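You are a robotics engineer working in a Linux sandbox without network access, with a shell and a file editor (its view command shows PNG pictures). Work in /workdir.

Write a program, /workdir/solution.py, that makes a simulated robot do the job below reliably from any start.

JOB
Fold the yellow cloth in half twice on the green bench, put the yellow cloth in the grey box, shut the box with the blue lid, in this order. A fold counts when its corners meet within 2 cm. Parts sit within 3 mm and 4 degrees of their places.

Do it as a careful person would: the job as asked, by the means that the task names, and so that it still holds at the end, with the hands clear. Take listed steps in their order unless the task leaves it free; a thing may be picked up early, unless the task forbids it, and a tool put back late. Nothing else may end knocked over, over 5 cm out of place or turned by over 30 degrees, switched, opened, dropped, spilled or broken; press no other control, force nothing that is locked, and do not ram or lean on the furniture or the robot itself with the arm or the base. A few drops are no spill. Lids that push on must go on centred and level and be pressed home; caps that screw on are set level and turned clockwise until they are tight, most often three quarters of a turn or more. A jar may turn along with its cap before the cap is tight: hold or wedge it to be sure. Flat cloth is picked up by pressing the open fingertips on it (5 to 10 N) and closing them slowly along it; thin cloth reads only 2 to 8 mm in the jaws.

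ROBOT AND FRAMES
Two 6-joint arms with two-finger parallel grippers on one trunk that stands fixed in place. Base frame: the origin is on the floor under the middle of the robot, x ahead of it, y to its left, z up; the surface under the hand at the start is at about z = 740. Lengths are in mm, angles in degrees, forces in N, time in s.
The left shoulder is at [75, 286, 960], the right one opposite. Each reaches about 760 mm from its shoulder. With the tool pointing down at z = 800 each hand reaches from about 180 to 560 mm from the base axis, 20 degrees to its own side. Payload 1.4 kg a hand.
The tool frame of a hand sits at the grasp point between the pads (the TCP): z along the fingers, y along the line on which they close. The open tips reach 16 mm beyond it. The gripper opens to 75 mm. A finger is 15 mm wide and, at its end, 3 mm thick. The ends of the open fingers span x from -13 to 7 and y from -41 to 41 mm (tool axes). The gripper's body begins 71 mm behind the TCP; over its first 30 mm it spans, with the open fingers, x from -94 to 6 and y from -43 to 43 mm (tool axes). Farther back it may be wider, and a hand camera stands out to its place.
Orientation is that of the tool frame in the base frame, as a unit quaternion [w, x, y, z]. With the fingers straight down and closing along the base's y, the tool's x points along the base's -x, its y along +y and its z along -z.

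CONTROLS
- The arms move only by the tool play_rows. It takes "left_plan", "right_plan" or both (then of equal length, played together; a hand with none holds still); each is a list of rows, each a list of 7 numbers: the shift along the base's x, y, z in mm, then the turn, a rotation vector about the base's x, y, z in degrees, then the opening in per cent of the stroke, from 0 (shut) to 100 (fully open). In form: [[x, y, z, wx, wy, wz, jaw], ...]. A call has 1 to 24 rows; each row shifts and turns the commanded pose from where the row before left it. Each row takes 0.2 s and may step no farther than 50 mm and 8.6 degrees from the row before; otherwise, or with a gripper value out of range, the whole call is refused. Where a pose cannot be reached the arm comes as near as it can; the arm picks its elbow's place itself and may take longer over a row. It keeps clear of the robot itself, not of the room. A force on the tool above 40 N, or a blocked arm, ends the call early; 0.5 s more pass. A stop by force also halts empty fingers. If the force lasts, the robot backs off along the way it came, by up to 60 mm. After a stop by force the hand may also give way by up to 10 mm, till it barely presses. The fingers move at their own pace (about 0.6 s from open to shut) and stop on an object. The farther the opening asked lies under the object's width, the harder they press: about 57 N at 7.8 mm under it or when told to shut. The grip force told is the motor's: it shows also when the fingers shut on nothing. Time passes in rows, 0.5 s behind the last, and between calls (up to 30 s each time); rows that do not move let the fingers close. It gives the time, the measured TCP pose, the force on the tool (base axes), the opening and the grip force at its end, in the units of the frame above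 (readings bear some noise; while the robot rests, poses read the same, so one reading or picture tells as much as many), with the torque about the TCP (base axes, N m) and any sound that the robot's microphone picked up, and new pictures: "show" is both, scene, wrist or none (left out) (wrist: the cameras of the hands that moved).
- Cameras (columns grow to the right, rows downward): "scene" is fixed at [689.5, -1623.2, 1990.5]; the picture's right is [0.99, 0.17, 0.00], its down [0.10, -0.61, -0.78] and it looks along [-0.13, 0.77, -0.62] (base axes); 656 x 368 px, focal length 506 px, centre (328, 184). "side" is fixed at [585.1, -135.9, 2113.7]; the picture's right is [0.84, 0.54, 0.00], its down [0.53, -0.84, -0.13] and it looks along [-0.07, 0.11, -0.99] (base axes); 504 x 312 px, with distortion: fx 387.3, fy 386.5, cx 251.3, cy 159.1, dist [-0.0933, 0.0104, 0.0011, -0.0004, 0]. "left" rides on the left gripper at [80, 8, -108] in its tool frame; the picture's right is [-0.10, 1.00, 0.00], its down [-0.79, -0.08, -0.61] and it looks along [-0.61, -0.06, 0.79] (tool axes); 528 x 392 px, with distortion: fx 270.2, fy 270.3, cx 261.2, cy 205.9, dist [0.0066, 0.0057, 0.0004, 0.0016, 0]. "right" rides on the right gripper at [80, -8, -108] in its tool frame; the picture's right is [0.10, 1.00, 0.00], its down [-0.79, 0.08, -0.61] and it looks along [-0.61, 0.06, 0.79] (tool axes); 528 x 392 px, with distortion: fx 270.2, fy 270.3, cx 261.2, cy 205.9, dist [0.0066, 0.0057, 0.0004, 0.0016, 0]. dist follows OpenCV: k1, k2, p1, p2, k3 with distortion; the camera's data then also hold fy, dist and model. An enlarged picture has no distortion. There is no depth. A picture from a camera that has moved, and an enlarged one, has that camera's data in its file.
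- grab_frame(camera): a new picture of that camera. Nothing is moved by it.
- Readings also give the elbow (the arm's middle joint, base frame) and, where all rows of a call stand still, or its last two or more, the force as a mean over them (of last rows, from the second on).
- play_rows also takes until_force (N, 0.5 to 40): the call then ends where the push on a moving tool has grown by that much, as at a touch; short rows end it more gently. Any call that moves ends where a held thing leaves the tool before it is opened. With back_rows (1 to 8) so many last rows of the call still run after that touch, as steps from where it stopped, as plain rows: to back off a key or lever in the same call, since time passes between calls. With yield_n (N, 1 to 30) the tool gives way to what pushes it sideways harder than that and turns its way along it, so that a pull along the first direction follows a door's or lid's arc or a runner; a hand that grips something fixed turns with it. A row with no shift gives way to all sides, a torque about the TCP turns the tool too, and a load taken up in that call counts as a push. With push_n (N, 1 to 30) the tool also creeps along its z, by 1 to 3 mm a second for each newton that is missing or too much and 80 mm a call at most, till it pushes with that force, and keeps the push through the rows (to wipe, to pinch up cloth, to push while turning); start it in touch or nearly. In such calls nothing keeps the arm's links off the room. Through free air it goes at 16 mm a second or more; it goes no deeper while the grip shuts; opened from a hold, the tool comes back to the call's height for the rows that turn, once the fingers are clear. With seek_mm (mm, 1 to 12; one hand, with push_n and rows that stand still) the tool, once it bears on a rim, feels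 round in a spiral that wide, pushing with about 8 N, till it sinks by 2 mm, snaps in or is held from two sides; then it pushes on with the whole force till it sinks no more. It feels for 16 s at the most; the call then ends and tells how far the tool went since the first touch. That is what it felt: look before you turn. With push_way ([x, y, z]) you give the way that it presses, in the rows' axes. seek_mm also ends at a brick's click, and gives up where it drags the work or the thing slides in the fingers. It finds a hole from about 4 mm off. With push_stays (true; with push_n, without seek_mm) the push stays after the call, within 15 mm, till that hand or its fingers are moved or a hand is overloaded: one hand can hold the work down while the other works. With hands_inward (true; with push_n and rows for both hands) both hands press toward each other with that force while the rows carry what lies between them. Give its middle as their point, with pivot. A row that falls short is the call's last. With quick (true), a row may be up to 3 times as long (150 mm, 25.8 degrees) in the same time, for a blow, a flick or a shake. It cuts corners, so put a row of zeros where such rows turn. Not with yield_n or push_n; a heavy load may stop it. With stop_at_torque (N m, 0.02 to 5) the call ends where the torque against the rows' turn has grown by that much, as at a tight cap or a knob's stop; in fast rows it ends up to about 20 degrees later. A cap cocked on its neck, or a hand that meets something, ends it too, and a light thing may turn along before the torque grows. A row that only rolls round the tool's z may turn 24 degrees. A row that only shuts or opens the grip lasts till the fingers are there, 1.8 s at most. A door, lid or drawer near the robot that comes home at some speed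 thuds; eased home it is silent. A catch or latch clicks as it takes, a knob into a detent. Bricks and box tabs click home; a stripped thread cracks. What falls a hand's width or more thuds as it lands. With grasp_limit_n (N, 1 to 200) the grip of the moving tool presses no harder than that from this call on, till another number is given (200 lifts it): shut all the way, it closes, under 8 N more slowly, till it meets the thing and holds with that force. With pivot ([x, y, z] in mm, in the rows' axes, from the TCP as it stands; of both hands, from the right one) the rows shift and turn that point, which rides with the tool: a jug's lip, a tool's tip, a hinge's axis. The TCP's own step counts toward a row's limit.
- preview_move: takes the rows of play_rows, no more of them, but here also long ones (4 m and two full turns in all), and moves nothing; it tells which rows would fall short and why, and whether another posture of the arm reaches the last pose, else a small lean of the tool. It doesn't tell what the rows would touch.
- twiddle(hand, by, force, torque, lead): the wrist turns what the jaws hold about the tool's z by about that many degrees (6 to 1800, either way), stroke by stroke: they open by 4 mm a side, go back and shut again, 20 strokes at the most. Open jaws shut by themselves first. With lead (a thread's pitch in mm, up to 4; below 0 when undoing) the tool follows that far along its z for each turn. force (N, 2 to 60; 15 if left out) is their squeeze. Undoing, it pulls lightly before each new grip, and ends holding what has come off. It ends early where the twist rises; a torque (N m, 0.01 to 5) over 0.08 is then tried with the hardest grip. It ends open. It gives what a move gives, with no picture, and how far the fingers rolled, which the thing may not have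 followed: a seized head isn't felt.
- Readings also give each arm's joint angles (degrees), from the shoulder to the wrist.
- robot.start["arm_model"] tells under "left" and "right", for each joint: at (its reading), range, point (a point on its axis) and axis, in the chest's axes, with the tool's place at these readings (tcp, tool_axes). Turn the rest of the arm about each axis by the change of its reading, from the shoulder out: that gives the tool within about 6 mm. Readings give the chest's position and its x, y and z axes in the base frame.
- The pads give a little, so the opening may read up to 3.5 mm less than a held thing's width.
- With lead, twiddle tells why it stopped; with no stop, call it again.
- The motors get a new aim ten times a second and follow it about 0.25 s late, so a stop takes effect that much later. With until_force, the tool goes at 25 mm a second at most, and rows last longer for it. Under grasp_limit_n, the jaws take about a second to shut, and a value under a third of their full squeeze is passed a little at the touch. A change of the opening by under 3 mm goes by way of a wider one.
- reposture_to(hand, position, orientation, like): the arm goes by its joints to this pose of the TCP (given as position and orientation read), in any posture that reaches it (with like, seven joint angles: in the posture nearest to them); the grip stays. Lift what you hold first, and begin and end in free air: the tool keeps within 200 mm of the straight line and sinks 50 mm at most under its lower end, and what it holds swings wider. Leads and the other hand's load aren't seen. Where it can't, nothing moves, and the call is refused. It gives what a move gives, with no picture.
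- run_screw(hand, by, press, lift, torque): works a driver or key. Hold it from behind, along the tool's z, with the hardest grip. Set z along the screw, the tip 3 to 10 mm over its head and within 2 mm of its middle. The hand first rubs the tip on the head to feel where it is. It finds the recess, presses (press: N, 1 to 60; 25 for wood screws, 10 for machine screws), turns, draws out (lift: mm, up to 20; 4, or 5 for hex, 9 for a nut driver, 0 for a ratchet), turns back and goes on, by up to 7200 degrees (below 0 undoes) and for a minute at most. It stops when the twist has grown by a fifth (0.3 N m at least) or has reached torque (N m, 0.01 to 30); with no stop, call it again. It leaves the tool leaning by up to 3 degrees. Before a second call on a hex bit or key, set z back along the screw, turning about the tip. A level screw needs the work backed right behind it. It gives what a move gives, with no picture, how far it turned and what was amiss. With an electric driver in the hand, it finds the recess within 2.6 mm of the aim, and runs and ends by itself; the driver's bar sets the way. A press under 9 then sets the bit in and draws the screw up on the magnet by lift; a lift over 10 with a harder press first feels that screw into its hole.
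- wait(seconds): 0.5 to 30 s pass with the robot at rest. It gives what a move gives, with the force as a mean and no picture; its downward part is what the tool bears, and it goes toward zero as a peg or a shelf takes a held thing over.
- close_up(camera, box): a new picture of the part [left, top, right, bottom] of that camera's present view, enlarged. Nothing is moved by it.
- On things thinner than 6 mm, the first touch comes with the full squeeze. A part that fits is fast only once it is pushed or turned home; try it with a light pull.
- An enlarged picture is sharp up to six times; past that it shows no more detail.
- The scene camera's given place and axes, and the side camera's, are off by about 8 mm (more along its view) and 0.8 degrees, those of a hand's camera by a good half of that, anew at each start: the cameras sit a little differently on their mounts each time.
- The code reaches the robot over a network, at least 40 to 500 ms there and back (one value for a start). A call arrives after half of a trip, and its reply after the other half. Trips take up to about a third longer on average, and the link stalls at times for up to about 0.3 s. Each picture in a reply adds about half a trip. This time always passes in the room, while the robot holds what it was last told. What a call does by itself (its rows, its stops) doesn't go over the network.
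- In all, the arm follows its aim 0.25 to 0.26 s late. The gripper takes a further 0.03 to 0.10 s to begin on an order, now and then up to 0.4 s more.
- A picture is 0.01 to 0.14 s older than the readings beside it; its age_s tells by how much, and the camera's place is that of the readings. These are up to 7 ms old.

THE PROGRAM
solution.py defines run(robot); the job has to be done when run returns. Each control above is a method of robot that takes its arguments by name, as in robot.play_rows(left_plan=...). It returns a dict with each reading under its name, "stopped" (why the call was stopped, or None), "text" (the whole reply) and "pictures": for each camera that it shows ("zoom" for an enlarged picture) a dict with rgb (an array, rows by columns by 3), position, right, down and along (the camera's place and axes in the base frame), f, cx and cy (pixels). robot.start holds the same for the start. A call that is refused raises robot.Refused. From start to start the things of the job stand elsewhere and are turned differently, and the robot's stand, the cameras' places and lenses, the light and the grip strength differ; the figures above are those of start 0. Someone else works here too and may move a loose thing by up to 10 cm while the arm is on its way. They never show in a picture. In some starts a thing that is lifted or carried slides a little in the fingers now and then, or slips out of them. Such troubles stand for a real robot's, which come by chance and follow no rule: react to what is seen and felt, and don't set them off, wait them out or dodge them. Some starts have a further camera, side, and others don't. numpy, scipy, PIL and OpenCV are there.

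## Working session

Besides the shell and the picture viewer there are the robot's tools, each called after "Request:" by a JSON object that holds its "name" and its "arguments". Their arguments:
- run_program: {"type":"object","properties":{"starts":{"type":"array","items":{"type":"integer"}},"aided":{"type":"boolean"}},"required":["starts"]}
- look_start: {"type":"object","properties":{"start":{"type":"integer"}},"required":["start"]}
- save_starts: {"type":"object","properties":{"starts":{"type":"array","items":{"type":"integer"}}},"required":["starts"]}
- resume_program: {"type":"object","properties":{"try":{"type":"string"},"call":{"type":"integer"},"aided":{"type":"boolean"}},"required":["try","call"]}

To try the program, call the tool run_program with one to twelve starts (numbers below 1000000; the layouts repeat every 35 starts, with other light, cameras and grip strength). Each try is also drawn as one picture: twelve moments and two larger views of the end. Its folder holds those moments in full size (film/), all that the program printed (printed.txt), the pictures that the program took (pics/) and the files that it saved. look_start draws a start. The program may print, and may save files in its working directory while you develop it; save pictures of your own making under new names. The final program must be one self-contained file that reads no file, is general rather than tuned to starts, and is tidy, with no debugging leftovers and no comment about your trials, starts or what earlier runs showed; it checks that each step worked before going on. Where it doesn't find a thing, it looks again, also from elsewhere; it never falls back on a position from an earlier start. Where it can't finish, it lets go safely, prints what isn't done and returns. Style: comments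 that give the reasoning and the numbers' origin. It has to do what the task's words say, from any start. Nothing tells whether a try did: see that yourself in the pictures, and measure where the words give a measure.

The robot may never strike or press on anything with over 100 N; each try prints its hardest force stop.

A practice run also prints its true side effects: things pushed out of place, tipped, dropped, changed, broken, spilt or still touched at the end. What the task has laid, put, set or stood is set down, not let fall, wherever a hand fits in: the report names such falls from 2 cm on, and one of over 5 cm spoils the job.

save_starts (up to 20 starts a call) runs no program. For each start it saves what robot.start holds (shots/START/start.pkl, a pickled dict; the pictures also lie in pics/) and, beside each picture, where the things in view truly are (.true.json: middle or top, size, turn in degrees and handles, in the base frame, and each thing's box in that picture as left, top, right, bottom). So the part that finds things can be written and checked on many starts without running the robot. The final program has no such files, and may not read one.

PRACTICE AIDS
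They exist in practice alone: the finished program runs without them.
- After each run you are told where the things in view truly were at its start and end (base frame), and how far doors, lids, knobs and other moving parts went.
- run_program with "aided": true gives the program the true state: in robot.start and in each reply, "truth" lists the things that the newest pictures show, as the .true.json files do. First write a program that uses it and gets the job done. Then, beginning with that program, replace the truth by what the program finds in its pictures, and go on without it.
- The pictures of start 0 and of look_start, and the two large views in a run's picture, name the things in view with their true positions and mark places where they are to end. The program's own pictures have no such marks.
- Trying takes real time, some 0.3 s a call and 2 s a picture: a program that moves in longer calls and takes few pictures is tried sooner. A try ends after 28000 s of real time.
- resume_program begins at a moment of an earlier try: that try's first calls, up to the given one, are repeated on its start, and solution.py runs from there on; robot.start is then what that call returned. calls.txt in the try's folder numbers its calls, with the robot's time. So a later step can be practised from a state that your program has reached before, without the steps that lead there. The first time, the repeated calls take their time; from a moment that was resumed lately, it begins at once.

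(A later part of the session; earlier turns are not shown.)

```bash
cd /workdir && cat src/a_base.py
```

```text
import math
import re
from collections import namedtuple

import cv2
import numpy as np
from scipy import ndimage
from scipy.spatial.transform import Rotation

UP = np.array([0.0, 0.0, 1.0])
AHEAD = np.array([1.0, 0.0, 0.0])
DOWN = np.diag([-1.0, 1.0, -1.0])
JOINTS = [0, 1, 3, 4, 5, 6]
STROKE = 75.0
EMPTY = 0.8
TIP = np.array([4.0, 0.0, 16.0])
APEX = np.array([7.0, 38.5, 14.0])
STIFFNESS = np.array([80.0, 80.0, 80.0, 10.0, 10.0, 10.0])
ERROR_MEAN = np.r_[np.zeros(6), 0.04, 0.06, 0.45, np.zeros(9)]
ERROR_SIGMA = np.r_[1.5, 1.5, 1.5, 3, 3, 3, 0.03, 0.04, 0.2, 4, 4, 8, 0.5, 0.5, 0.5, 15, 15, 15]
PLAY = np.array([0.2, 0.15, 0.15, 0.25, 0.25, 0.3])
EASINGS = sorted((math.hypot(tilt, twist), tilt, twist) for tilt in range(-30, 55, 5) for twist in range(0, 40, 6))
EDGE_TERMS = 5
CELL = 4.0
GRID = np.stack(np.meshgrid(np.arange(140, 900, CELL), np.arange(-640, 640, CELL), 0.0, indexing="ij"), -1)[:, :, 0]

Slab = namedtuple("Slab", "name colour half radius depth top knob")
LID = Slab("lid", "blue", 102.0, 10.0, 3.0, 9.0, 26.0)
BOX = Slab("box", "grey", 100.0, 9.0, 45.0, 45.0, 0.0)
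KNOB = 13.0
# (z, least x, greatest x, half width at the least)
HULL = [(16, -13, 7, 0), (-12, -35, 15, 10), (-40, -60, 22, 20), (-71, -94, 30, 43), (-101, -94, 105, 43)]


class Trouble(Exception):
    """A step did not work."""


def turn(degrees):
    return cv2.Rodrigues(np.radians(np.asarray(degrees, float)))[0]


def turn_vector(matrix):
    return np.degrees(Rotation.from_matrix(matrix).as_rotvec())


def unit(v):
    return np.asarray(v, float) / np.linalg.norm(v)


def heading(degrees):
    return np.array([np.cos(np.radians(degrees)), np.sin(np.radians(degrees)), 0.0])


def bearing(v):
    return np.degrees(np.arctan2(v[1], v[0]))


def wrap(degrees, period=360.0):
    return (degrees + period / 2) % period - period / 2


def hand_axes(yaw=0.0, tilt=0.0):
    return turn([0, 0, yaw]) @ turn([0, -tilt, 0]) @ DOWN


def fit(blocks, mean, sigma, scales, first=None):
    x = np.array(mean if first is None else first, float)
    weight = 1.0 / np.asarray(sigma, float) ** 2
    for scale in scales:
        normal, slope = np.diag(weight), weight * (x - mean)
        for function, index in blocks:
            part = x[index]
            miss = function(part)
            if len(miss) == 0:
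                continue
            jac = np.array([function(part + 1e-3 * e) - miss for e in np.eye(len(part))]).T / 1e-3
            trust = 1.0 / (1.0 + (miss / scale) ** 2)
            normal[np.ix_(index, index)] += jac.T @ (jac * trust[:, None])
            slope[index] += jac.T @ (trust * miss)
        x -= np.linalg.solve(normal, slope)
    return x


class Arm:
    def __init__(self, name, start):
        self.name = name
        self.side = 1 if name == "left" else -1
        model, chest = start["arm_model"][name], np.array(start["chest position"])
        self.zero = np.array(model["at"])[JOINTS]
        self.limits = np.array(model["range"])[JOINTS]
        self.points = np.array(model["point"])[JOINTS] + chest
        self.axes = np.array([unit(a) for a in np.array(model["axis"])[JOINTS]])
        self.tool = (np.array(model["tcp"]) + chest,
                     Rotation.from_matrix(np.array(model["tool_axes"]).T).as_matrix())
        self.base = self.points[0]
        place, rot, points, _ = self.chain(np.array([0, 0, 90, 90, 90, 0]))
        self.shoulder = points[1] - self.base
        self.wrist = rot.T @ (np.array([points[5][0], place[1], points[4][2]]) - place)
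        forearm = points[3] - points[2]
        self.lengths = points[2][2] - points[1][2], np.linalg.norm(forearm), points[3][2] - points[4][2]
        self.crook = math.atan2(forearm[2], forearm[0])
        self.errors = ERROR_MEAN.copy()
        self.trim = np.zeros(6)
        self.read(start)
        self.command = self.chain(self.angles)[:2]
        self.adrift = True
        self.jaw = self.width
        place, axes = camera_pose(start["pictures"][name])
        self.mount = (self.command[1].T @ (place - self.command[0]), self.command[1].T @ axes)

    def read(self, reply):
        self.angles = np.array(reply[self.name + "_joint angles"])[JOINTS]
        self.width = reply[self.name + "_gripper_width"]
        self.force = np.array(reply.get(self.name + "_mean force", reply[self.name + "_ft_force"]))

    def chain(self, angles):
        rot, shift, points, axes = np.eye(3), np.zeros(3), [], []
        for point, axis, angle in zip(self.points, self.axes, angles - self.zero):
            points.append(rot @ point + shift)
            axes.append(rot @ axis)
            rot = rot @ turn(axis * angle)
            shift = points[-1] - rot @ point
        return rot @ self.tool[0] + shift, rot @ self.tool[1], np.array(points), np.array(axes)

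    def moments(self, angles):
        place, rot, points, axes = self.chain(angles)
        masses = [(2, points[2], 9.0), (3, points[3], 8.0), (6, place + rot @ [-40, 0, -120], 12.0)]
        return np.array([sum(np.cross(at - points[j], -UP * newtons) @ axes[j] / 1000
                             for link, at, newtons in masses if link > j) for j in (1, 2, 3)])

    def slack(self, angles, errors=None, moments=None):
        errors = self.errors if errors is None else errors
        moments = self.moments(angles) if moments is None else moments
        return errors[:6] + np.r_[0, errors[6:9] * moments, 0, 0]

    def pose(self):
        place, rot = self.chain(self.angles + self.slack(self.angles))[:2]
        return place + self.errors[15:], rot

    def tip(self):
        place, rot = self.pose()
        return place + rot @ TIP

    def lens(self, errors=None):
        errors = self.errors if errors is None else errors
        return self.mount[0] + self.mount[1] @ errors[9:12], self.mount[1] @ turn(errors[12:15])

    def camera(self, angles, errors=None, moments=None, play=0.0):
        errors = self.errors if errors is None else errors
        place, rot = self.chain(angles + self.slack(angles, errors, moments) + play)[:2]
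        offset, axes = self.lens(errors)
        return place + errors[15:] + rot @ offset, rot @ axes

    def solve(self, place, rot, margin=0.0):
        wrist = place - self.errors[15:] + rot @ self.wrist - self.base
        swing = math.atan2(wrist[1], wrist[0])
        cos, sin = math.cos(swing), math.sin(swing)
        x, _, z = (np.array([[cos, sin, 0], [-sin, cos, 0], [0, 0, 1]]) @ rot).T
        pitch = math.atan2(z[0], z[2]) % (2 * math.pi)
        level = np.array([math.cos(pitch), 0, -math.sin(pitch)])
        roll = math.atan2(x @ [-z[1] * math.sin(pitch), math.hypot(z[0], z[2]), -z[1] * math.cos(pitch)], x @ level)
        upper, fore, link = self.lengths
        out = math.hypot(wrist[0], wrist[1]) - self.shoulder[0] - link * math.sin(pitch)
        high = wrist[2] - self.shoulder[2] - link * math.cos(pitch)
        bend = (out ** 2 + high ** 2 - upper ** 2 - fore ** 2) / (2 * upper * fore)
        if abs(bend) > math.cos(math.radians(3 * margin)):
            return None
        bend = math.acos(bend)
        lift = math.atan2(out, high) - math.atan2(fore * math.sin(bend), upper + fore * math.cos(bend))
        elbow = bend + self.crook
        angles = np.degrees([-self.side * swing, lift, elbow, pitch - lift - elbow,
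                             math.pi / 2 + self.side * math.asin(z[1]), -self.side * roll])
        inside = (angles > self.limits[:, 0] + margin).all() and (angles < self.limits[:, 1] - margin).all()
        return angles if inside else None

    def reaches(self, tip, rot, margin=6.0):
        place = tip - rot @ TIP
        camera, palm = place + rot @ self.mount[0] - self.base, place - 100 * rot[:, 2] - self.base
        clear = (camera[0] > 130 or camera[2] > -40) and palm[0] > 170
        return clear and self.solve(place, rot, margin) is not None

    def ease(self, tip, rot, margin=6.0):
        """The reachable axes nearest to the wanted ones, and how far they differ."""
        swing = bearing(tip - self.base)
        back = -np.sign(wrap(bearing(-rot[:, 0]) - swing))
        for cost, tilt, twist in EASINGS:
            eased = turn(heading(swing - 90) * tilt) @ turn(UP * back * twist) @ rot
            if self.reaches(tip, eased, margin):
                return eased, cost
        return rot, np.inf

    def aim(self, tip, rot):
        angles = self.solve(tip - rot @ TIP, rot)
        if angles is None:
            raise Trouble(f"the {self.name} hand cannot reach {np.round(tip)}")
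        return angles - self.slack(angles)

    def order(self, tip, rot, push=None):
        angles = self.aim(tip, rot)
        if push is not None:
            points, axes = self.chain(angles)[2:]
            angles = angles + np.degrees(np.cross(axes, tip - points) @ push / 1000 / STIFFNESS)
        return self.chain(angles + self.trim)[:2]


def camera_pose(picture):
    axes = np.c_[picture["right"], picture["down"], picture["along"]]
    return np.array(picture["position"], float), Rotation.from_matrix(axes).as_matrix()


class View:
    def __init__(self, picture, arm=None):
        self.rgb = picture["rgb"]
        self.arm = arm
        self.angles = None if arm is None else arm.angles.copy()
        self.place, self.axes = camera_pose(picture) if arm is None else arm.camera(arm.angles)
        self.focal = picture["f"]
        self.matrix = np.array([[picture["f"], 0, picture["cx"] - 0.5],
                                [0, picture.get("fy", picture["f"]), picture["cy"] - 0.5], [0, 0, 1]])
        self.dist = np.array(picture.get("dist", np.zeros(5)), float)
        hsv = cv2.cvtColor(cv2.GaussianBlur(self.rgb, (0, 0), 0.7), cv2.COLOR_RGB2HSV).astype(int)
        hue, sat, val = 2 * hsv[..., 0], hsv[..., 1], hsv[..., 2]
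        self.yellow = (hue > 32) & (hue < 70) & (sat > 145) & (val > 35)
        self.green = (hue > 80) & (hue < 190) & (sat > 45) & (val > 18)
        self.blue = (hue > 205) & (hue < 250) & (sat > 80) & (val > 40)
        self.grey = (sat < 60) & (val > 55) & ~self.green

    def rays(self, pixels):
        if len(pixels) == 0:
            return np.zeros((0, 3))
        flat = cv2.undistortPoints(np.array(pixels, float).reshape(-1, 1, 2), self.matrix, self.dist)
        return np.c_[flat.reshape(-1, 2), np.ones(len(pixels))]

    def on_level(self, pixels, z):
        rays = self.rays(pixels) @ self.axes.T
        return self.place + rays * ((z - self.place[2]) / np.minimum(rays[:, 2:], -1e-3))

    def pixels(self, points):
        local = (np.asarray(points, float).reshape(-1, 3) - self.place) @ self.axes
        flat = local[:, :2] / np.maximum(local[:, 2:], 1e-6)
        ahead = (local[:, 2] > 1) & (np.abs(flat).max(axis=1) < 1.5)
        x, y = np.where(ahead[:, None], flat, 0.0).T
        k1, k2, p1, p2, k3 = self.dist
        r2 = x * x + y * y
        radial = 1 + r2 * (k1 + r2 * (k2 + r2 * k3))
        bent = np.c_[x * radial + 2 * p1 * x * y + p2 * (r2 + 2 * x * x),
                     y * radial + p1 * (r2 + 2 * y * y) + 2 * p2 * x * y]
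        return np.where(ahead[:, None], bent * np.diag(self.matrix)[:2] + self.matrix[:2, 2], -1e4)

    def at(self, image, pixels, order=0):
        pixels = np.asarray(pixels)
        return ndimage.map_coordinates(image, [pixels[..., 1], pixels[..., 0]], order=order)

    def border(self, mask, outside, shade, every=5):
        """Sub-pixel points where the mask meets the outside mask."""
        labels, _ = ndimage.label(mask)
        mask = mask & (np.bincount(labels.ravel())[labels] > 300)
        contours = cv2.findContours(mask.astype(np.uint8), cv2.RETR_EXTERNAL, cv2.CHAIN_APPROX_NONE)[0]
        if not contours:
            return np.zeros((0, 2))
        pixels = np.vstack([c[::every, 0] for c in contours])
        pixels = pixels[((pixels > 6) & (pixels < np.array(mask.shape[::-1]) - 7)).all(axis=1)]
        slope = np.dstack(np.gradient(cv2.GaussianBlur(mask.astype(np.float32), (0, 0), 2))[::-1])
        out = -slope[pixels[:, 1], pixels[:, 0]]
        out /= np.linalg.norm(out, axis=1, keepdims=True) + 1e-9
        keep = self.at(outside, pixels + 5 * out) & self.at(outside, pixels + 3 * out)
        pixels, out = pixels[keep], out[keep]
        steps = np.arange(-4, 4.01, 0.25)
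        profile = self.at(shade, pixels[:, None] + steps[:, None] * out[:, None], 1)
        high, low = profile[:, :4].mean(axis=1), profile[:, -4:].mean(axis=1)
        share = np.clip((profile - low[:, None]) / (high - low + 1e-6)[:, None], 0, 1)
        return pixels + out * (0.25 * share.sum(axis=1) - 4.125)[:, None]

    def yellowness(self):
        return self.rgb.astype(np.float32) @ np.float32([1.0, 0.3, -0.8])

    def rim(self, colour):
        rgb = self.rgb.astype(np.float32)
        return self.border(getattr(self, colour), self.green, rgb @ np.float32([0.5, -1.0, 0.5]), 3)

    def cloth_border(self, every=5):
        return self.border(self.yellow, self.green, self.yellowness(), every)


def finger_apexes(view):
    """Pixels of the two finger ends, each only where cloth lies behind it."""
    arm, found = view.arm, {}
    shade = view.yellowness()
    for sign in (1, -1):
        local = (APEX * [1, sign, 1] - arm.mount[0]) @ arm.mount[1]
        u, v = np.round(view.matrix @ local / local[2])[:2].astype(int)
        left, top = u - 40, v - 35
        patch, cloth = shade[top:v + 35, left:u + 40], view.yellow[top:v + 35, left:u + 40]
        if cloth.mean() < 0.3:
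            continue
        bright, dark = np.median(patch[cloth]), np.percentile(patch, 2)
        fine = cv2.resize(patch, None, fx=4, fy=4, interpolation=cv2.INTER_LINEAR)
        labels, _ = ndimage.label(fine < (bright + dark) / 2)
        lowest = labels[-1][labels[-1] > 0]
        if len(lowest) == 0:
            continue
        rows, columns = np.nonzero(labels == np.bincount(lowest).argmax())
        end = rows < rows.min() + 8
        apex = np.array([left + (columns[end].mean() + 0.5) / 4 - 0.5, top + rows.min() / 4 - 0.5])
        around = np.linspace(np.pi, 2 * np.pi, 9)
        if rows.min() > 8 and np.ptp(columns[end]) < 40 and view.at(
                view.yellow, apex + 6 * np.c_[np.cos(around), np.sin(around)]).all():
            found[sign] = apex
    return found


def outline_miss(points, corners, bows):
    nearest, miss, normals = np.full(len(points), 1e9), np.zeros(len(points)), np.zeros((len(points), 2))
    for k in range(4):
        edge = corners[(k + 1) % 4] - corners[k]
        length = np.linalg.norm(edge)
        normal = np.array([edge[1], -edge[0]]) / length
        along = (points - corners[k]) @ edge / length ** 2
        within = np.clip(along, 0, 1)
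        off = (points - corners[k]) @ normal - np.sin(np.pi * np.outer(within, 1 + np.arange(EDGE_TERMS))) @ bows[k]
        distance = np.hypot(off, (along - within) * length)
        closer = distance < nearest
        nearest[closer], miss[closer], normals[closer] = distance[closer], np.copysign(distance, off)[closer], normal
    return miss, normals


def find_cloth(views, bench):
< truncated lines 329-408 >
...           off, normals = outline_miss(place[:2] + ways[:, :2] * depth[:, None],
                                        x[:8].reshape(4, 2), x[9:shape].reshape(4, -1))
            slant = np.abs(ways[:, 2]) / np.hypot(ways[:, 2], (ways[:, :2] * normals).sum(axis=1))
            return off * slant * view.focal / depth / 0.7
        return miss

    def apex_block(view, sign, ray):
        def miss(x):
            offset, axes = view.arm.lens(x)
            local = (APEX * [1, sign, 1] - offset) @ axes
            return (local[:2] / local[2] - ray[:2]) * view.focal / 0.7
        return miss

    def square(x):
        sides = np.linalg.norm(x.reshape(4, 2) - np.roll(x.reshape(4, 2), 1, axis=0), axis=1)
        return np.r_[(sides - sides.mean()) / 4, (np.linalg.norm(x[:2] - x[4:6]) - np.linalg.norm(x[2:4] - x[6:])) / 10]

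    def anchor_block(arm):
        angles = np.mean([view.angles for view in views if view.arm is arm], axis=0)
        read, moments = arm.chain(angles)[0], arm.moments(angles)
        return lambda x: (arm.chain(angles + arm.slack(angles, x, moments))[0] + x[15:] - read) / 4

    blocks += [(square, np.arange(8))] + [(anchor_block(arm), own[arm]) for arm in arms]
    for view in views:
        play = sum(map(len, mean)) + np.arange(6)
        mean.append(np.zeros(6))
        sigma.append(PLAY)
        pixels = view.cloth_border()
        near = np.linalg.norm(view.on_level(pixels, bench) - corners.mean(axis=0), axis=1) < 300
        edges.append((edge_block(view, view.rays(pixels[near]), view.arm.moments(view.angles)),
                      np.r_[np.arange(shape), own[view.arm], play]))
        blocks += [(apex_block(view, sign, view.rays([pixel])[0]), own[view.arm])
                   for sign, pixel in finger_apexes(view).items()]
    x = fit(edges + blocks, np.concatenate(mean), np.concatenate(sigma), [60, 40, 25, 15, 10, 6, 4, 3, 2, 2, 2, 2])
    for arm in arms:
        arm.errors = x[own[arm]]
    misses = [np.percentile(np.abs(f(x[i])), 75) * 0.7 if len(f(x[i])) else 0.0 for f, i in edges]
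    play = np.abs([x[i[-6:]] / PLAY for _, i in edges]).max()
    note("calibrate", x[8], np.round(misses, 2).tolist(), play, len(blocks) - 3)  #D
    return Sheet(np.c_[x[:8].reshape(4, 2), np.full(4, x[8])], x[9:shape].reshape(4, -1)), max(misses) < 1.5 and play < 4


def spot_slab(views, slab, height, least=0.25):
    """Rough pose of the box or lid: a square rimmed with its colour, with green all round it."""
    counts = np.zeros((3, GRID[..., 0].size))
    for view in views:
        pixels = view.pixels(GRID + UP * height)
        counts += [view.at(mask, pixels) for mask in (getattr(view, slab.colour), view.yellow, view.green)]
    seen = counts.sum(axis=0).reshape(GRID.shape[:2]) > 0
    own, yellow, green = (counts / (counts.sum(axis=0) + 1e-6)).reshape(3, *GRID.shape[:2]).astype(np.float32)
    reach = np.arange(-38, 39) * CELL
    offsets = np.stack(np.meshgrid(reach, reach, 0.0, indexing="ij"), -1)[:, :, 0]
    best = 0.0, None
    for yaw in range(-42, 48, 6):
        out = np.abs(offsets @ turn(UP * yaw)).max(axis=-1) - slab.half
        score = 1.0
        for share, low, high in ((own + yellow, -slab.half - 1, -2), (own, -18, -2), (green + 0.4 * ~seen, 2, 18)):
            zone = ((out > low) & (out < high)).astype(np.float32)
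            score = score * cv2.filter2D(share.astype(np.float32), -1, zone / zone.sum(), borderType=cv2.BORDER_CONSTANT)
        if score.max() > best[0]:
            best = score.max(), (GRID.reshape(-1, 3)[score.argmax()] + UP * height, turn(UP * yaw))
    note("spot", slab.name, best[0], best[1] and (best[1][0], bearing(best[1][1][:, 0])))  #D
    return best[1] if best[0] > least else None


def trace_slab(views, slab, guess, sigma, gate=25.0):
    """Fits the silhouette; gives the pose and how many of the four sides were seen to fit."""
    rays = [view.rays(view.rim(slab.colour)) @ view.axes.T for view in views]
    eyes = np.vstack([np.tile(view.place, (len(own), 1)) for view, own in zip(views, rays)])
    rays = np.vstack(rays)
    steep = rays[:, 2] < -0.3
    eyes, rays = eyes[steep], rays[steep]

    def pose(x):
        return guess[0] + x[:3], turn(x[3:]) @ guess[1]

    def grazes(x):
        place, rot = pose(x)
        start, way = (eyes - place) @ rot, rays @ rot
        depth = (np.linspace(0, -slab.depth, 2 + int(slab.depth / 6)) - start[:, 2:]) / way[:, 2:]
        points = start[:, None, :2] + way[:, None, :2] * depth[..., None]
        corner = np.abs(points) - (slab.half - slab.radius)
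        out = np.linalg.norm(np.maximum(corner, 0), axis=-1) + np.minimum(corner.max(axis=-1), 0) - slab.radius
        return out.min(axis=1), points[np.arange(len(out)), out.argmin(axis=1)]

    near = np.abs(grazes(np.zeros(6))[0]) < gate
    eyes, rays = eyes[near], rays[near]
    x = fit([(lambda x: grazes(x)[0], np.arange(6))], np.zeros(6), sigma, [15, 10, 6, 3, 2, 1, 1, 0.7])
    out, points = grazes(x)
    points = points[np.abs(out) < 1.5]
    sides = np.bincount(np.round(np.arctan2(points[:, 1], points[:, 0]) / (np.pi / 2)).astype(int) % 4, minlength=4)
    note("trace", slab.name, pose(x)[0], turn_vector(pose(x)[1]), sides, len(out), np.round(np.median(np.abs(out)), 2) if len(out) else None)  #D
    return pose(x), int((sides >= 10).sum())


def between(a, b, t):
    return a[0] + t * (b[0] - a[0]), turn(t * turn_vector(b[1] @ a[1].T)) @ a[1]


def viewpoint(arm, target, distance, yaw, tilt=0.0, ahead=22.0):
    """A pose from which the hand camera sees the target, `ahead` degrees off the tool's z."""
    for extra in range(0, 60, 5):
        rot = turn(heading(bearing(target - arm.base) - 90) * extra) @ hand_axes(yaw, tilt)
        sight = rot @ [-np.sin(np.radians(ahead)), 0, np.cos(np.radians(ahead))]
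        tip = target - distance * sight + rot @ (TIP - arm.mount[0])
        if arm.reaches(tip, rot):
            return tip, rot
    return None


class Rig:
    def __init__(self, robot):
        self.robot = robot
        self.left, self.right = self.arms = [Arm(name, robot.start) for name in ("left", "right")]
        self.fixed = [name for name in ("scene", "side") if name in robot.start["pictures"]]
        self.bench = 740.0
        self.reply = robot.start
        self.free = np.zeros(GRID.shape[:2], bool)
        self.places = {"cloth": None, "box": None, "lid": None}
        self.size = None

    def play(self, commands, jaws=None, **options):
        """commands: arm -> list of commanded poses, one for each row."""
        count, done = len(next(iter(commands.values()))), 0
        while done < count:
            part, plans = range(done, min(done + 24, count)), {}
            for arm, poses in commands.items():
                rows = plans[arm.name + "_plan"] = []
                for k in part:
                    arm.jaw = arm.jaw if jaws is None else jaws[k]
                    step = np.r_[poses[k][0] - arm.command[0], turn_vector(poses[k][1] @ arm.command[1].T)]
                    step /= max(1.0, np.linalg.norm(step[:3]) / 49, np.linalg.norm(step[3:]) / 8.5)
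                    rows.append([*step.tolist(), float(np.clip(100 * arm.jaw / STROKE, 0, 100))])
                    arm.command = arm.command[0] + step[:3], turn(step[3:]) @ arm.command[1]
            self.reply = self.robot.play_rows(**plans, **options)
            for arm in self.arms:
                arm.read(self.reply)
            stopped, done = self.reply["stopped"] or "", part.stop
            if stopped or "out of reach" in self.reply["text"]:
                note("STOPPED", self.reply["time_s"], [k.replace("out of reach, approached as far as the arm can","short")[:105] for k in self.reply["text"].split("\n") if not re.match("(left|right|chest|time)[_ ][a-z_ ]*:|stops so|.*joints allow", k)], [a.width for a in commands])  #D
                for arm in commands:
                    if stopped or arm.name + " hand out of reach" in self.reply["text"]:
                        arm.command, arm.adrift = arm.chain(arm.angles)[:2], True
                row = re.search(r"row (\d+)", stopped)
                if row and "left the tool" in stopped and all(arm.width > EMPTY for arm in commands):
                    done = min(part.start + int(row.group(1)), count - 1)
                elif stopped or max(map(float, re.findall(r"short by ([\d.]+) mm", self.reply["text"])), default=99) > 12:
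                    return False
        return True

    def follow(self, tracks, speed, jaw=None, **options):
        """tracks: arm -> commanded poses to pass through; speed in mm/s."""
        tracks = {arm: [arm.command] + list(track) for arm, track in tracks.items()}
        cost = np.max([[max(np.linalg.norm(b[0] - a[0]) / (0.2 * speed),
                            np.linalg.norm(turn_vector(b[1] @ a[1].T)) / min(8.0, 0.1 * speed), 1e-6)
                        for a, b in zip(track, track[1:])] for track in tracks.values()], axis=0)
        marks = np.r_[0, np.cumsum(cost)]
        pace = np.ones(int(np.ceil(marks[-1])) + 1)
        pace[0] = pace[-1] = 0.5
        where = np.interp(np.cumsum(pace) / pace.sum() * marks[-1], marks, np.arange(len(marks)))
        legs = np.minimum(where.astype(int), len(cost) - 1)
        commands = {arm: [between(track[k], track[k + 1], w - k) for k, w in zip(legs, where)]
                    for arm, track in tracks.items()}
        return self.play(commands, None if jaw is None else [jaw] * len(where), **options)

    def move(self, stations, speed=100.0, jaw=None):
        """stations: a list of dicts arm -> (tip, axes), passed in straight lines."""
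        if not self.follow({arm: [arm.order(*poses[arm]) for poses in stations] for arm in stations[0]}, speed, jaw):
            raise Trouble("a move was cut short")

    def travel(self, goals, jaw=None):
        tracks = {}
        for arm, (tip, rot) in goals.items():
            arm.trim = np.zeros(6)
            goal = arm.aim(tip, rot)
            track = [arm.chain(arm.angles + t * (goal - arm.angles))[:2] for t in np.linspace(0, 1, 9)]
            floor = min(track[0][0][2], track[-1][0][2])
            tracks[arm] = [(place + UP * max(0.0, floor - place[2]), axes) for place, axes in track[1:]]
        if not self.follow(tracks, 220.0, jaw):
            return False
        for arm in goals:
            if arm.adrift:
                self.anchor(arm)
        return True

    def allows(self, stations):
        """Asks the robot whether it would pass these stations clear of itself."""
        plans = {}
        for arm in stations[0]:
            if any(arm.solve(poses[arm][0] - poses[arm][1] @ TIP, poses[arm][1]) is None for poses in stations):
                return False
            track = [arm.command] + [arm.order(*poses[arm]) for poses in stations]
            plans[arm.name + "_plan"] = [[*(b[0] - a[0]).tolist(), *turn_vector(b[1] @ a[1].T).tolist(), min(100.0, 100 * arm.jaw / STROKE)]
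                                         for a, b in zip(track, track[1:])]
        text = self.robot.preview_move(**plans)["text"]
        if "fall short" in text: note("preview", text[:150])  #D
        return "fall short" not in text

    def anchor(self, arm):
        x, y, z, w = Rotation.from_matrix(arm.command[1]).as_quat()
        try:
            self.reply = self.robot.reposture_to(hand=arm.name, position=arm.command[0].tolist(), orientation=[w, x, y, z],
                                                 like=self.reply[arm.name + "_joint angles"])
        except self.robot.Refused:
            return
        arm.read(self.reply)
        arm.adrift = False

    def settle(self, poses, tolerance=1.0):
        for _ in range(3):
            off = {arm: pose for arm, pose in poses.items()
                   if np.linalg.norm((arm.tip() - pose[0]) * [1, 1, 0.5]) > tolerance
                   or np.linalg.norm(turn_vector(arm.pose()[1] @ pose[1].T)) > 0.5 * tolerance}
            if not off:
                break
            for arm, pose in off.items():
                arm.trim = np.clip(arm.trim + 0.8 * (arm.aim(*pose) - arm.angles), -2, 2)
            self.play({arm: [arm.order(*pose)] * 2 for arm, pose in off.items()})
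        show(self, "settled", list(poses), poses)  #D

    def press(self, poses, force):
        tracks = {arm: [arm.order(tip - UP, rot), arm.order(tip, rot, -force * UP)] for arm, (tip, rot) in poses.items()}
        if not self.follow(tracks, 40.0):
            raise Trouble("the hand met something on its way down")

    def hold(self, arms, jaws):
        return self.play({arm: [arm.command] * len(jaws) for arm in arms}, jaws)

    def home(self, arm):
        return np.array([280.0, arm.side * 330.0, self.bench + 220]), hand_axes()

    def look(self, arm):
        return View(self.robot.grab_frame(camera=arm.name)["pictures"][arm.name], arm)

    def look_fixed(self):
        return [View(self.robot.grab_frame(camera=name)["pictures"][name]) for name in self.fixed]

    def chart(self, views):
        free, taken = False, False
        for view in views:
            pixels = view.pixels(GRID + UP * self.bench)
            free = free | view.at(view.green | view.yellow, pixels)
            taken = taken | view.at(view.blue | view.grey, pixels)
        self.free = np.where(free | taken, free, self.free.ravel()).reshape(self.free.shape)

    def room(self):
        """A function: how far points lie inside the free part of the bench (below 0: outside)."""
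        free = ndimage.binary_closing(self.free, iterations=2)
        depth = CELL * (ndimage.distance_transform_edt(free) - ndimage.distance_transform_edt(~free))
        return lambda points: ndimage.map_coordinates(depth, ((points - GRID[0, 0])[:, :2] / CELL).T, order=1, mode="nearest")

    def gap(self, points):
        """How near the points come to the box, the lid or its knob."""
        least = np.inf
        for slab in (BOX, LID):
            pose = self.places[slab.name]
            if pose is not None:
                local = (points - pose[0]) @ pose[1]
                for half, top in ((slab.half, 0.0), (KNOB, slab.knob)):
                    out = np.c_[np.abs(local[:, :2]) - half, local[:, 2] - top]
                    least = min(least, (np.linalg.norm(np.maximum(out, 0), axis=1) + np.minimum(out.max(axis=1), 0)).min())
        return least


def hull(stations, jaw):
    """Points on the outside of the hands at these stations."""
    local = np.array([(x, sign * max(half, jaw / 2 + 4), z) for z, low, high, half in HULL
                      for x in np.linspace(low, high, 5) for sign in (-1, 0, 1)]) - TIP
    return np.vstack([tip + local @ rot.T for poses in stations for tip, rot in poses.values()])


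def eased(poses):
    return {arm: (tip, arm.ease(tip, rot)[0]) for arm, (tip, rot) in poses.items()}


def shifted(poses, shift):
    return {arm: (tip + shift, rot) for arm, (tip, rot) in poses.items()}


def raised(poses, height):
    return eased(shifted(poses, UP * height))
```

```bash
cd /workdir && sed -n 325,412p src/a_base.py && cat src/b_job.py src/d_lid.py
```

```text
    return miss, normals


def find_cloth(views, bench):
    """Rough corners, anticlockwise, from a vote of all views on a grid over the bench."""
    votes = 0
    for view in views:
        pixels = view.pixels(GRID + UP * bench)
        votes = votes + view.at(view.yellow, pixels).astype(int) - view.at(view.green, pixels)
    labels, count = ndimage.label(ndimage.binary_opening(votes.reshape(GRID.shape[:2]) > 0, iterations=2))
    if count == 0:
        return None
    cells = GRID[labels == 1 + np.bincount(labels.ravel())[1:].argmax()][:, :2]
    corners = cv2.boxPoints(cv2.minAreaRect(cells.astype(np.float32))).astype(float)
    corners = corners[np.argsort([bearing(c) for c in corners - corners.mean(axis=0)])]
    return np.c_[corners, np.full(4, bench)]


class Sheet:
    """The outline of the cloth as it lies: four corners, anticlockwise, and four wavy edges."""

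    def __init__(self, corners, bows):
        self.corners, self.bows = corners, bows
        self.middle = corners.mean(axis=0)
        self.edges = np.roll(corners, -1, axis=0) - corners
        self.lengths = np.linalg.norm(self.edges, axis=1)
        self.normals = np.cross(self.edges, UP) / self.lengths[:, None]

    def facing(self, way):
        return int(np.argmax(self.normals @ way))

    def on_edge(self, k, share=0.5):
        bow = self.bows[k] @ np.sin(np.pi * share * (1 + np.arange(EDGE_TERMS)))
        return self.corners[k] + share * self.edges[k] + bow * self.normals[k]


def trace_sheet(views, bench, thickness, guess=None):
    corners = find_cloth(views, bench) if guess is None else guess
    if corners is None:
        return None
    points, weights = [], []
    for view in views:
        seen = view.on_level(view.cloth_border(4), bench + 2)
        sight = seen - view.place
        normals = outline_miss(seen[:, :2], corners[:, :2], np.zeros((4, EDGE_TERMS)))[1]
        slope = (sight[:, :2] * normals).sum(axis=1) / -sight[:, 2]
        hidden = thickness * np.maximum(slope, 0)
        points.append(seen[:, :2] - normals * hidden[:, None] / 2)
        weights.append(1 / np.hypot(np.linalg.norm(sight, axis=1) / 250 * np.hypot(1, slope), hidden / 2))
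    points, weights = np.vstack(points), np.concatenate(weights)
    near = np.abs(outline_miss(points, corners[:, :2], np.zeros((4, EDGE_TERMS)))[0]) < 45
    points, weights = points[near], weights[near]

    def miss(x):
        return outline_miss(points, x[:8].reshape(4, 2), x[8:].reshape(4, -1))[0] * weights

    x = fit([(miss, np.arange(8 + 4 * EDGE_TERMS))], np.r_[corners[:, :2].ravel(), np.zeros(4 * EDGE_TERMS)],
            np.r_[np.full(8, 10.0), np.tile(4.0 / (1 + np.arange(EDGE_TERMS)), 4)], [20, 10, 6, 4, 3, 3])
    sheet = Sheet(np.c_[x[:8].reshape(4, 2), np.full(4, bench)], x[8:].reshape(4, -1))
    sheet.points = points
    return sheet


def calibrate(arms, views, corners, bench, bench_sigma=3.0):
    shape = 9 + 4 * EDGE_TERMS
    mean = [np.r_[corners[:, :2].ravel(), bench, np.zeros(4 * EDGE_TERMS)]]
    sigma = [np.r_[np.full(8, 50.0), bench_sigma, np.tile(10.0 / (1 + np.arange(EDGE_TERMS)), 4)]]
    own, blocks, edges = {}, [], []
    for arm in arms:
        own[arm] = sum(map(len, mean)) + np.arange(len(ERROR_MEAN))
        mean.append(ERROR_MEAN)
        sigma.append(ERROR_SIGMA)

    def edge_block(view, rays, moments):
        cameras = {}

        def miss(x):
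            key = x[shape:].tobytes()
            if key not in cameras:
                cameras[key] = view.arm.camera(view.angles, x[shape:-6], moments, x[-6:])
            place, axes = cameras[key]
            ways = rays @ axes.T
            depth = (x[8] + 1.5 - place[2]) / np.minimum(ways[:, 2], -0.05)
            off, normals = outline_miss(place[:2] + ways[:, :2] * depth[:, None],
                                        x[:8].reshape(4, 2), x[9:shape].reshape(4, -1))
            slant = np.abs(ways[:, 2]) / np.hypot(ways[:, 2], (ways[:, :2] * normals).sum(axis=1))
            return off * slant * view.focal / depth / 0.7
        return miss

# (forward, outward, distance, yaw, tilt, ahead)
SURVEY = [(0, 120, 380, -10, 0, 18), (0, 120, 330, -95, 0, 20), (60, 130, 260, 45, -10, 15),
          (40, 90, 230, -25, 20, 31), (-90, 160, 260, -50, 0, 15)]
SEARCH = [(400, 150), (600, 150), (400, 400), (600, 400)]


def view_from(rig, goals):
    goals = {arm: goal for arm, goal in goals.items() if goal is not None}
    if goals:
        rig.travel(goals, STROKE)
        rig.hold(list(goals), [STROKE])
    return [rig.look(arm) for arm in goals]


def search(rig, finder):
    """Looks all over the bench till the finder gives something."""
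    views = rig.look_fixed()
    for x, y in SEARCH:
        found = finder(views)
        if found is not None:
            return found
        views += view_from(rig, {arm: viewpoint(arm, np.array([x, arm.side * y, rig.bench]), 400, 0) for arm in rig.arms})
    return finder(views)


def note_slabs(rig, views, least):
    rig.chart(views)
    for slab in (BOX, LID):
        rig.places[slab.name] = spot_slab(views, slab, rig.bench + slab.top, least) or rig.places[slab.name]


def survey(rig):
    for _ in range(3):
        corners = search(rig, lambda views: find_cloth(views, rig.bench))
        if corners is None:
            raise Trouble("the cloth is not to be seen")
        views = []
        for forward, outward, distance, yaw, tilt, ahead in SURVEY:
            views += view_from(rig, {arm: viewpoint(arm, corners.mean(axis=0) + [forward, arm.side * outward, 0],
                                                    distance, arm.side * yaw, tilt, ahead) for arm in rig.arms})
        corners = find_cloth(views, rig.bench)
        if corners is None:
            continue
        sheet, agreed = calibrate(rig.arms, views, corners, rig.bench)
        if agreed:
            rig.bench = sheet.middle[2]
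            for view in views:
                view.place, view.axes = view.arm.camera(view.angles)
            note_slabs(rig, views, 0.25)
            rig.places["cloth"], rig.size = sheet.middle, sheet.lengths.mean()
            return sheet
        for arm in rig.arms:
            arm.errors = ERROR_MEAN.copy()
    raise Trouble("the pictures of the cloth do not agree")


def inspect(rig):
    for _ in range(3):
        middle = rig.places["cloth"]
        views = view_from(rig, {arm: viewpoint(arm, middle + [0, arm.side * 120, 0], 350, -65 * arm.side, ahead=19) for arm in rig.arms})
        note_slabs(rig, views, 0.45)
        sheet = trace_sheet(views, rig.bench, 10.0)
        if sheet is None:
            corners = search(rig, lambda views: find_cloth(views, rig.bench))
            if corners is None:
                break
            rig.places["cloth"] = corners.mean(axis=0)
            continue
        rig.places["cloth"] = sheet.middle
        note("inspect", np.round(sheet.corners[:, :2]).tolist(), sheet.lengths); draw(rig, views, sheet, "inspect")  #D
        if np.linalg.norm(sheet.middle - middle) < 50:
            return sheet
    raise Trouble("the cloth is not to be seen")


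def locate(rig, slab, arm, height=None):
    """The box or lid as one hand's camera sees it from above."""
    height = rig.bench + slab.top if height is None else height
    for _ in range(4):
        guess = rig.places[slab.name] or search(rig, lambda views: spot_slab(views, slab, height))
        if guess is None:
            break
        views = view_from(rig, {arm: viewpoint(arm, guess[0], 310, 0, -10, 21)})
        for view in views: keep(view.rgb, "locate")  #D
        pose = rig.places[slab.name] = spot_slab(views, slab, height) if views else None
        if pose is not None and np.linalg.norm(pose[0] - guess[0]) < 40:
            pose, sides = trace_slab(views, slab, pose, [10, 10, 1.5, 0.2, 0.2, 5])
            if sides >= 3:
                rig.chart(views)
                rig.places[slab.name] = pose
                return pose, views[0]
    raise Trouble(f"the {slab.name} is not to be seen")


def lies_still(views, sheet):
    points = np.array([sheet.on_edge(k, share) - 9 * sheet.normals[k] + 2 * UP for k in range(4) for share in np.linspace(0.1, 0.9, 9)])
    return sum(view.at(view.green, view.pixels(points)).sum() for view in views) < 3


def extent(view, start, way):
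    """How far the cloth reaches from a point along a way, or None where its end is hidden."""
    steps = np.arange(40, 200, 1.0)
    pixels = view.pixels(start + np.outer(steps, way))
    yellow, green = view.at(view.yellow, pixels), view.at(view.green, pixels)
    if not yellow.any():
        return None
    last = np.nonzero(yellow)[0].max()
    return steps[last] if green[last:last + 12].any() else None


def edge_shift(view, point, inward, half, height):
    """How far inward of a point the cloth's outline passes, or None where it is not seen there."""
    seen = view.on_level(view.cloth_border(1), point[2] + height) - point
    seen = seen[(np.abs(seen @ np.cross(UP, inward)) < half) & (np.abs(seen @ inward) < 16)]
    return np.median(seen @ inward) if len(seen) >= 8 else None


def knob_grip(lid, yaw, tilt):
    rot = turn(np.degrees(np.cross(UP, lid[1][:, 2]))) @ hand_axes(yaw, tilt)
    return lid[0] + 14.5 * lid[1][:, 2] + rot @ (TIP - [-1, 0, 7]), rot


def carried(grip, lid, goal):
    """The hand pose that brings the lid, held with this grip, to the goal."""
    change = goal[1] @ lid[1].T
    return goal[0] + change @ (grip[0] - lid[0]), change @ grip[1]


def plan_lid(arm, lid, goal, aligned):
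    best = np.inf, None, None
    own = wrap(bearing(lid[1][:, 0]), 90)
    for yaw in (own + np.arange(-90, 91, 90) if aligned else np.arange(-90, 91, 15)):
        for tilt in range(5, 30 if aligned else 55, 5):
            grip = knob_grip(lid, yaw, tilt)
            for quarter in range(4):
                end = goal[0], turn(UP * 90 * quarter) @ goal[1]
                twist = abs(wrap(bearing(end[1][:, 0]) - bearing(lid[1][:, 0])))
                cost = tilt + 0.1 * twist + 0.1 * abs(yaw)
                poses = grip, carried(grip, lid, end)
                if cost < best[0] and all(arm.reaches(tip + UP * high, rot, 8.0 if tilt < 35 else 4.0)
                                          for tip, rot in poses for high in (0, 65 if aligned else 35)):
                    best = cost, (yaw, tilt), end
    return best[1:]


def take_lid(rig, arm, lid, yaw, tilt):
    grip = {arm: knob_grip(lid, yaw, tilt)}
    rig.travel(raised(grip, 90), 55)
    rig.move([shifted(grip, 35 * UP)], 70)
    lid, sides = trace_slab([rig.look(arm)], LID, lid, [5, 5, 1, 0.3, 0.3, 3])
    if sides < 2:
        raise Trouble("the lid has been moved")
    grip = {arm: knob_grip(lid, yaw, tilt)}
    rig.move([shifted(grip, 3 * UP)], 50)
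    rig.settle(grip, 1.5)
    rig.hold([arm], [40, 30, 20, 10, 10])
    show(rig, "knob", [arm], grip)  #D
    if not 15 < arm.width < 35:
        raise Trouble("the fingers missed the knob")
    in_hand = (arm.tip(), arm.pose()[1]), lid
    arm.trim = np.zeros(6)
    rig.move([shifted(grip, 20 * UP)], 40)
    return lid_in_hand(rig, arm, in_hand)


def lid_in_hand(rig, arm, in_hand):
    """Where the held lid is now; gives the hand's pose and the lid's."""
    if not 15 < arm.width < 35:
        raise Trouble("the lid slipped out of the fingers")
    hand = arm.tip(), arm.pose()[1]
    view = rig.look(arm)
    keep(view.rgb, "held"); note("expect", carried(in_hand[1], in_hand[0], hand)[0], arm.width)  #D
    lid, sides = trace_slab([view], LID, carried(in_hand[1], in_hand[0], hand), [3, 3, 1.5, 1, 1, 3])
    return hand, lid


def release_lid(rig, arm):
    rig.hold([arm], [28, 34, 42, 50, 50])
    arm.trim = np.zeros(6)
    hand = {arm: (arm.tip(), arm.pose()[1])}
    rig.move([raised(hand, 40), raised(hand, 90)], 70)


def relay(rig, arm, lid):
    room = rig.room()
    rim = np.array([[a, b, 0] for a in (-1, 0, 1) for b in (-1, 0, 1)]) * LID.half
    sites = [np.array([x, y, rig.bench + LID.top]) for x in range(340, 500, 10) for y in range(-80, 90, 10)]
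    site = min(sites, key=lambda site: 3 * max(0, 25 - room(site + rim).min()) + math.hypot(site[0] - 400, site[1]))
    grip, goal = plan_lid(arm, lid, (site, np.eye(3)), False)
    note("relay", site, grip)  #D
    if grip is None:
        raise Trouble("the lid is out of reach")
    hand, lid = take_lid(rig, arm, lid, *grip)
    over = np.r_[goal[0][:2], max(lid[0][2], goal[0][2] + 14)], goal[1]
    rig.places["lid"] = goal
    rig.move([{arm: carried(hand, lid, between(lid, over, t))} for t in (0.25, 0.5, 0.75, 1)], 100)
    hand, lid = lid_in_hand(rig, arm, (hand, lid))
    poses = {arm: carried(hand, lid, goal)}
    rig.move([shifted(poses, 3 * UP)], 40)
    rig.press(poses, 3)
    show(rig, "set", [arm], poses)  #D
    rig.move([poses], 40)
    release_lid(rig, arm)


def put_on(rig, lid, grip, goal):
    arm = rig.right
    hand, lid = take_lid(rig, arm, lid, *grip)
    over = goal[0] + 16 * UP, goal[1]
    high = np.r_[lid[0][:2], max(lid[0][2], over[0][2])], lid[1]
    rig.move([{arm: carried(hand, lid, high)}], 60)
    rig.places["lid"] = goal
    rig.move([{arm: carried(hand, lid, between(high, over, t))} for t in (0.25, 0.5, 0.75, 1)], 100)
    hand, lid = lid_in_hand(rig, arm, (hand, lid))
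    poses = {arm: carried(hand, lid, goal)}
    rig.move([shifted(poses, 10 * UP)], 30)
    rig.settle(shifted(poses, 10 * UP), 0.7)
    truth(rig, "above")  #D
    rig.press(poses, 5)
    show(rig, "seat", [arm], poses); truth(rig, "seat")  #D
    rig.press(poses, 12)
    show(rig, "home", [arm], poses); truth(rig, "home")  #D
    rig.move([poses], 40)
    release_lid(rig, arm)


def seat_miss(lid, box):
    """How far the lid is from its seat: sideways and in height (mm), turned and tipped (degrees)."""
    miss = lid[0] - box[0] - UP * LID.depth
    return (math.hypot(*miss[:2]), abs(miss[2]), abs(wrap(bearing(lid[1][:, 0]) - bearing(box[1][:, 0]), 90)),
            math.degrees(math.acos(min(1.0, lid[1][2, 2]))))


def shut(rig):
    guess, box = rig.places["lid"], rig.places["box"]
    arm = rig.left if guess is None or guess[0][1] > 110 else rig.right
    rig.travel({other: rig.home(other) for other in rig.arms if other is not arm})
    lid = locate(rig, LID, arm, None if guess is None else guess[0][2])[0]
    note("seat miss", np.round(seat_miss(lid, box), 1))  #D
    if np.all(np.array(seat_miss(lid, box)) < [3, 3, 2, 1.5]):
        return True
    grip = None
    if arm is rig.right and lid[0][2] < rig.bench + LID.top + 5:
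        box = locate(rig, BOX, arm)[0]
        grip, goal = plan_lid(arm, lid, (box[0] + UP * LID.depth, box[1]), True)
        note("put on", grip)  #D
    if grip is None:
        relay(rig, arm, lid)
    else:
        put_on(rig, lid, grip, goal)
    return False


def let_go(rig):
    """Sets down whatever the hands hold, opens them and takes them clear."""
    holding = [arm for arm in rig.arms if arm.width > max(EMPTY, arm.jaw + 1)]
    for arm in rig.arms:
        arm.trim = np.zeros(6)
    if holding:
        drop = max(0.0, min(arm.tip()[2] for arm in holding) - rig.bench - 12)
        rig.follow({arm: [(arm.command[0] - drop * UP, arm.command[1])] for arm in holding}, 40, until_force=15)
    for arm in rig.arms:
        rig.hold([arm], [max(arm.width, jaw) for jaw in (10, 20, 30, 40, 45, 45)])
    lift = {arm: max(0.0, rig.bench + 110 - arm.tip()[2]) * UP for arm in rig.arms}
    rig.follow({arm: [(arm.command[0] + lift[arm] + [0, aside * arm.side, 0], arm.command[1]) for aside in (0, 50)] for arm in rig.arms}, 70)


def persist(rig, step, rounds):
    """Each round of a step looks first, and says so if it finds its work done; else it acts."""
    for _ in range(rounds):
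        try:
            if step(rig):
                return True
        except (Trouble, rig.robot.Refused) as trouble:
            print(f"{step.__name__}: {trouble}")
            note("TROUBLE", step.__name__, trouble)  #D
            let_go(rig)
    return False


def run(robot):
    rig = Rig(robot)
    setup(rig)  #D
    steps = [(fold, 8, "fold the cloth in half twice"), (stow, 6, "put the cloth in the box"), (shut, 10, "shut the box")]
    while steps and persist(rig, *steps[0][:2]):
        steps.pop(0)
    rig.travel({arm: rig.home(arm) for arm in rig.arms})
    print("Not done: " + "; ".join(step[2] for step in steps) if steps else "Done.")
    note("END", len(steps))  #D
```

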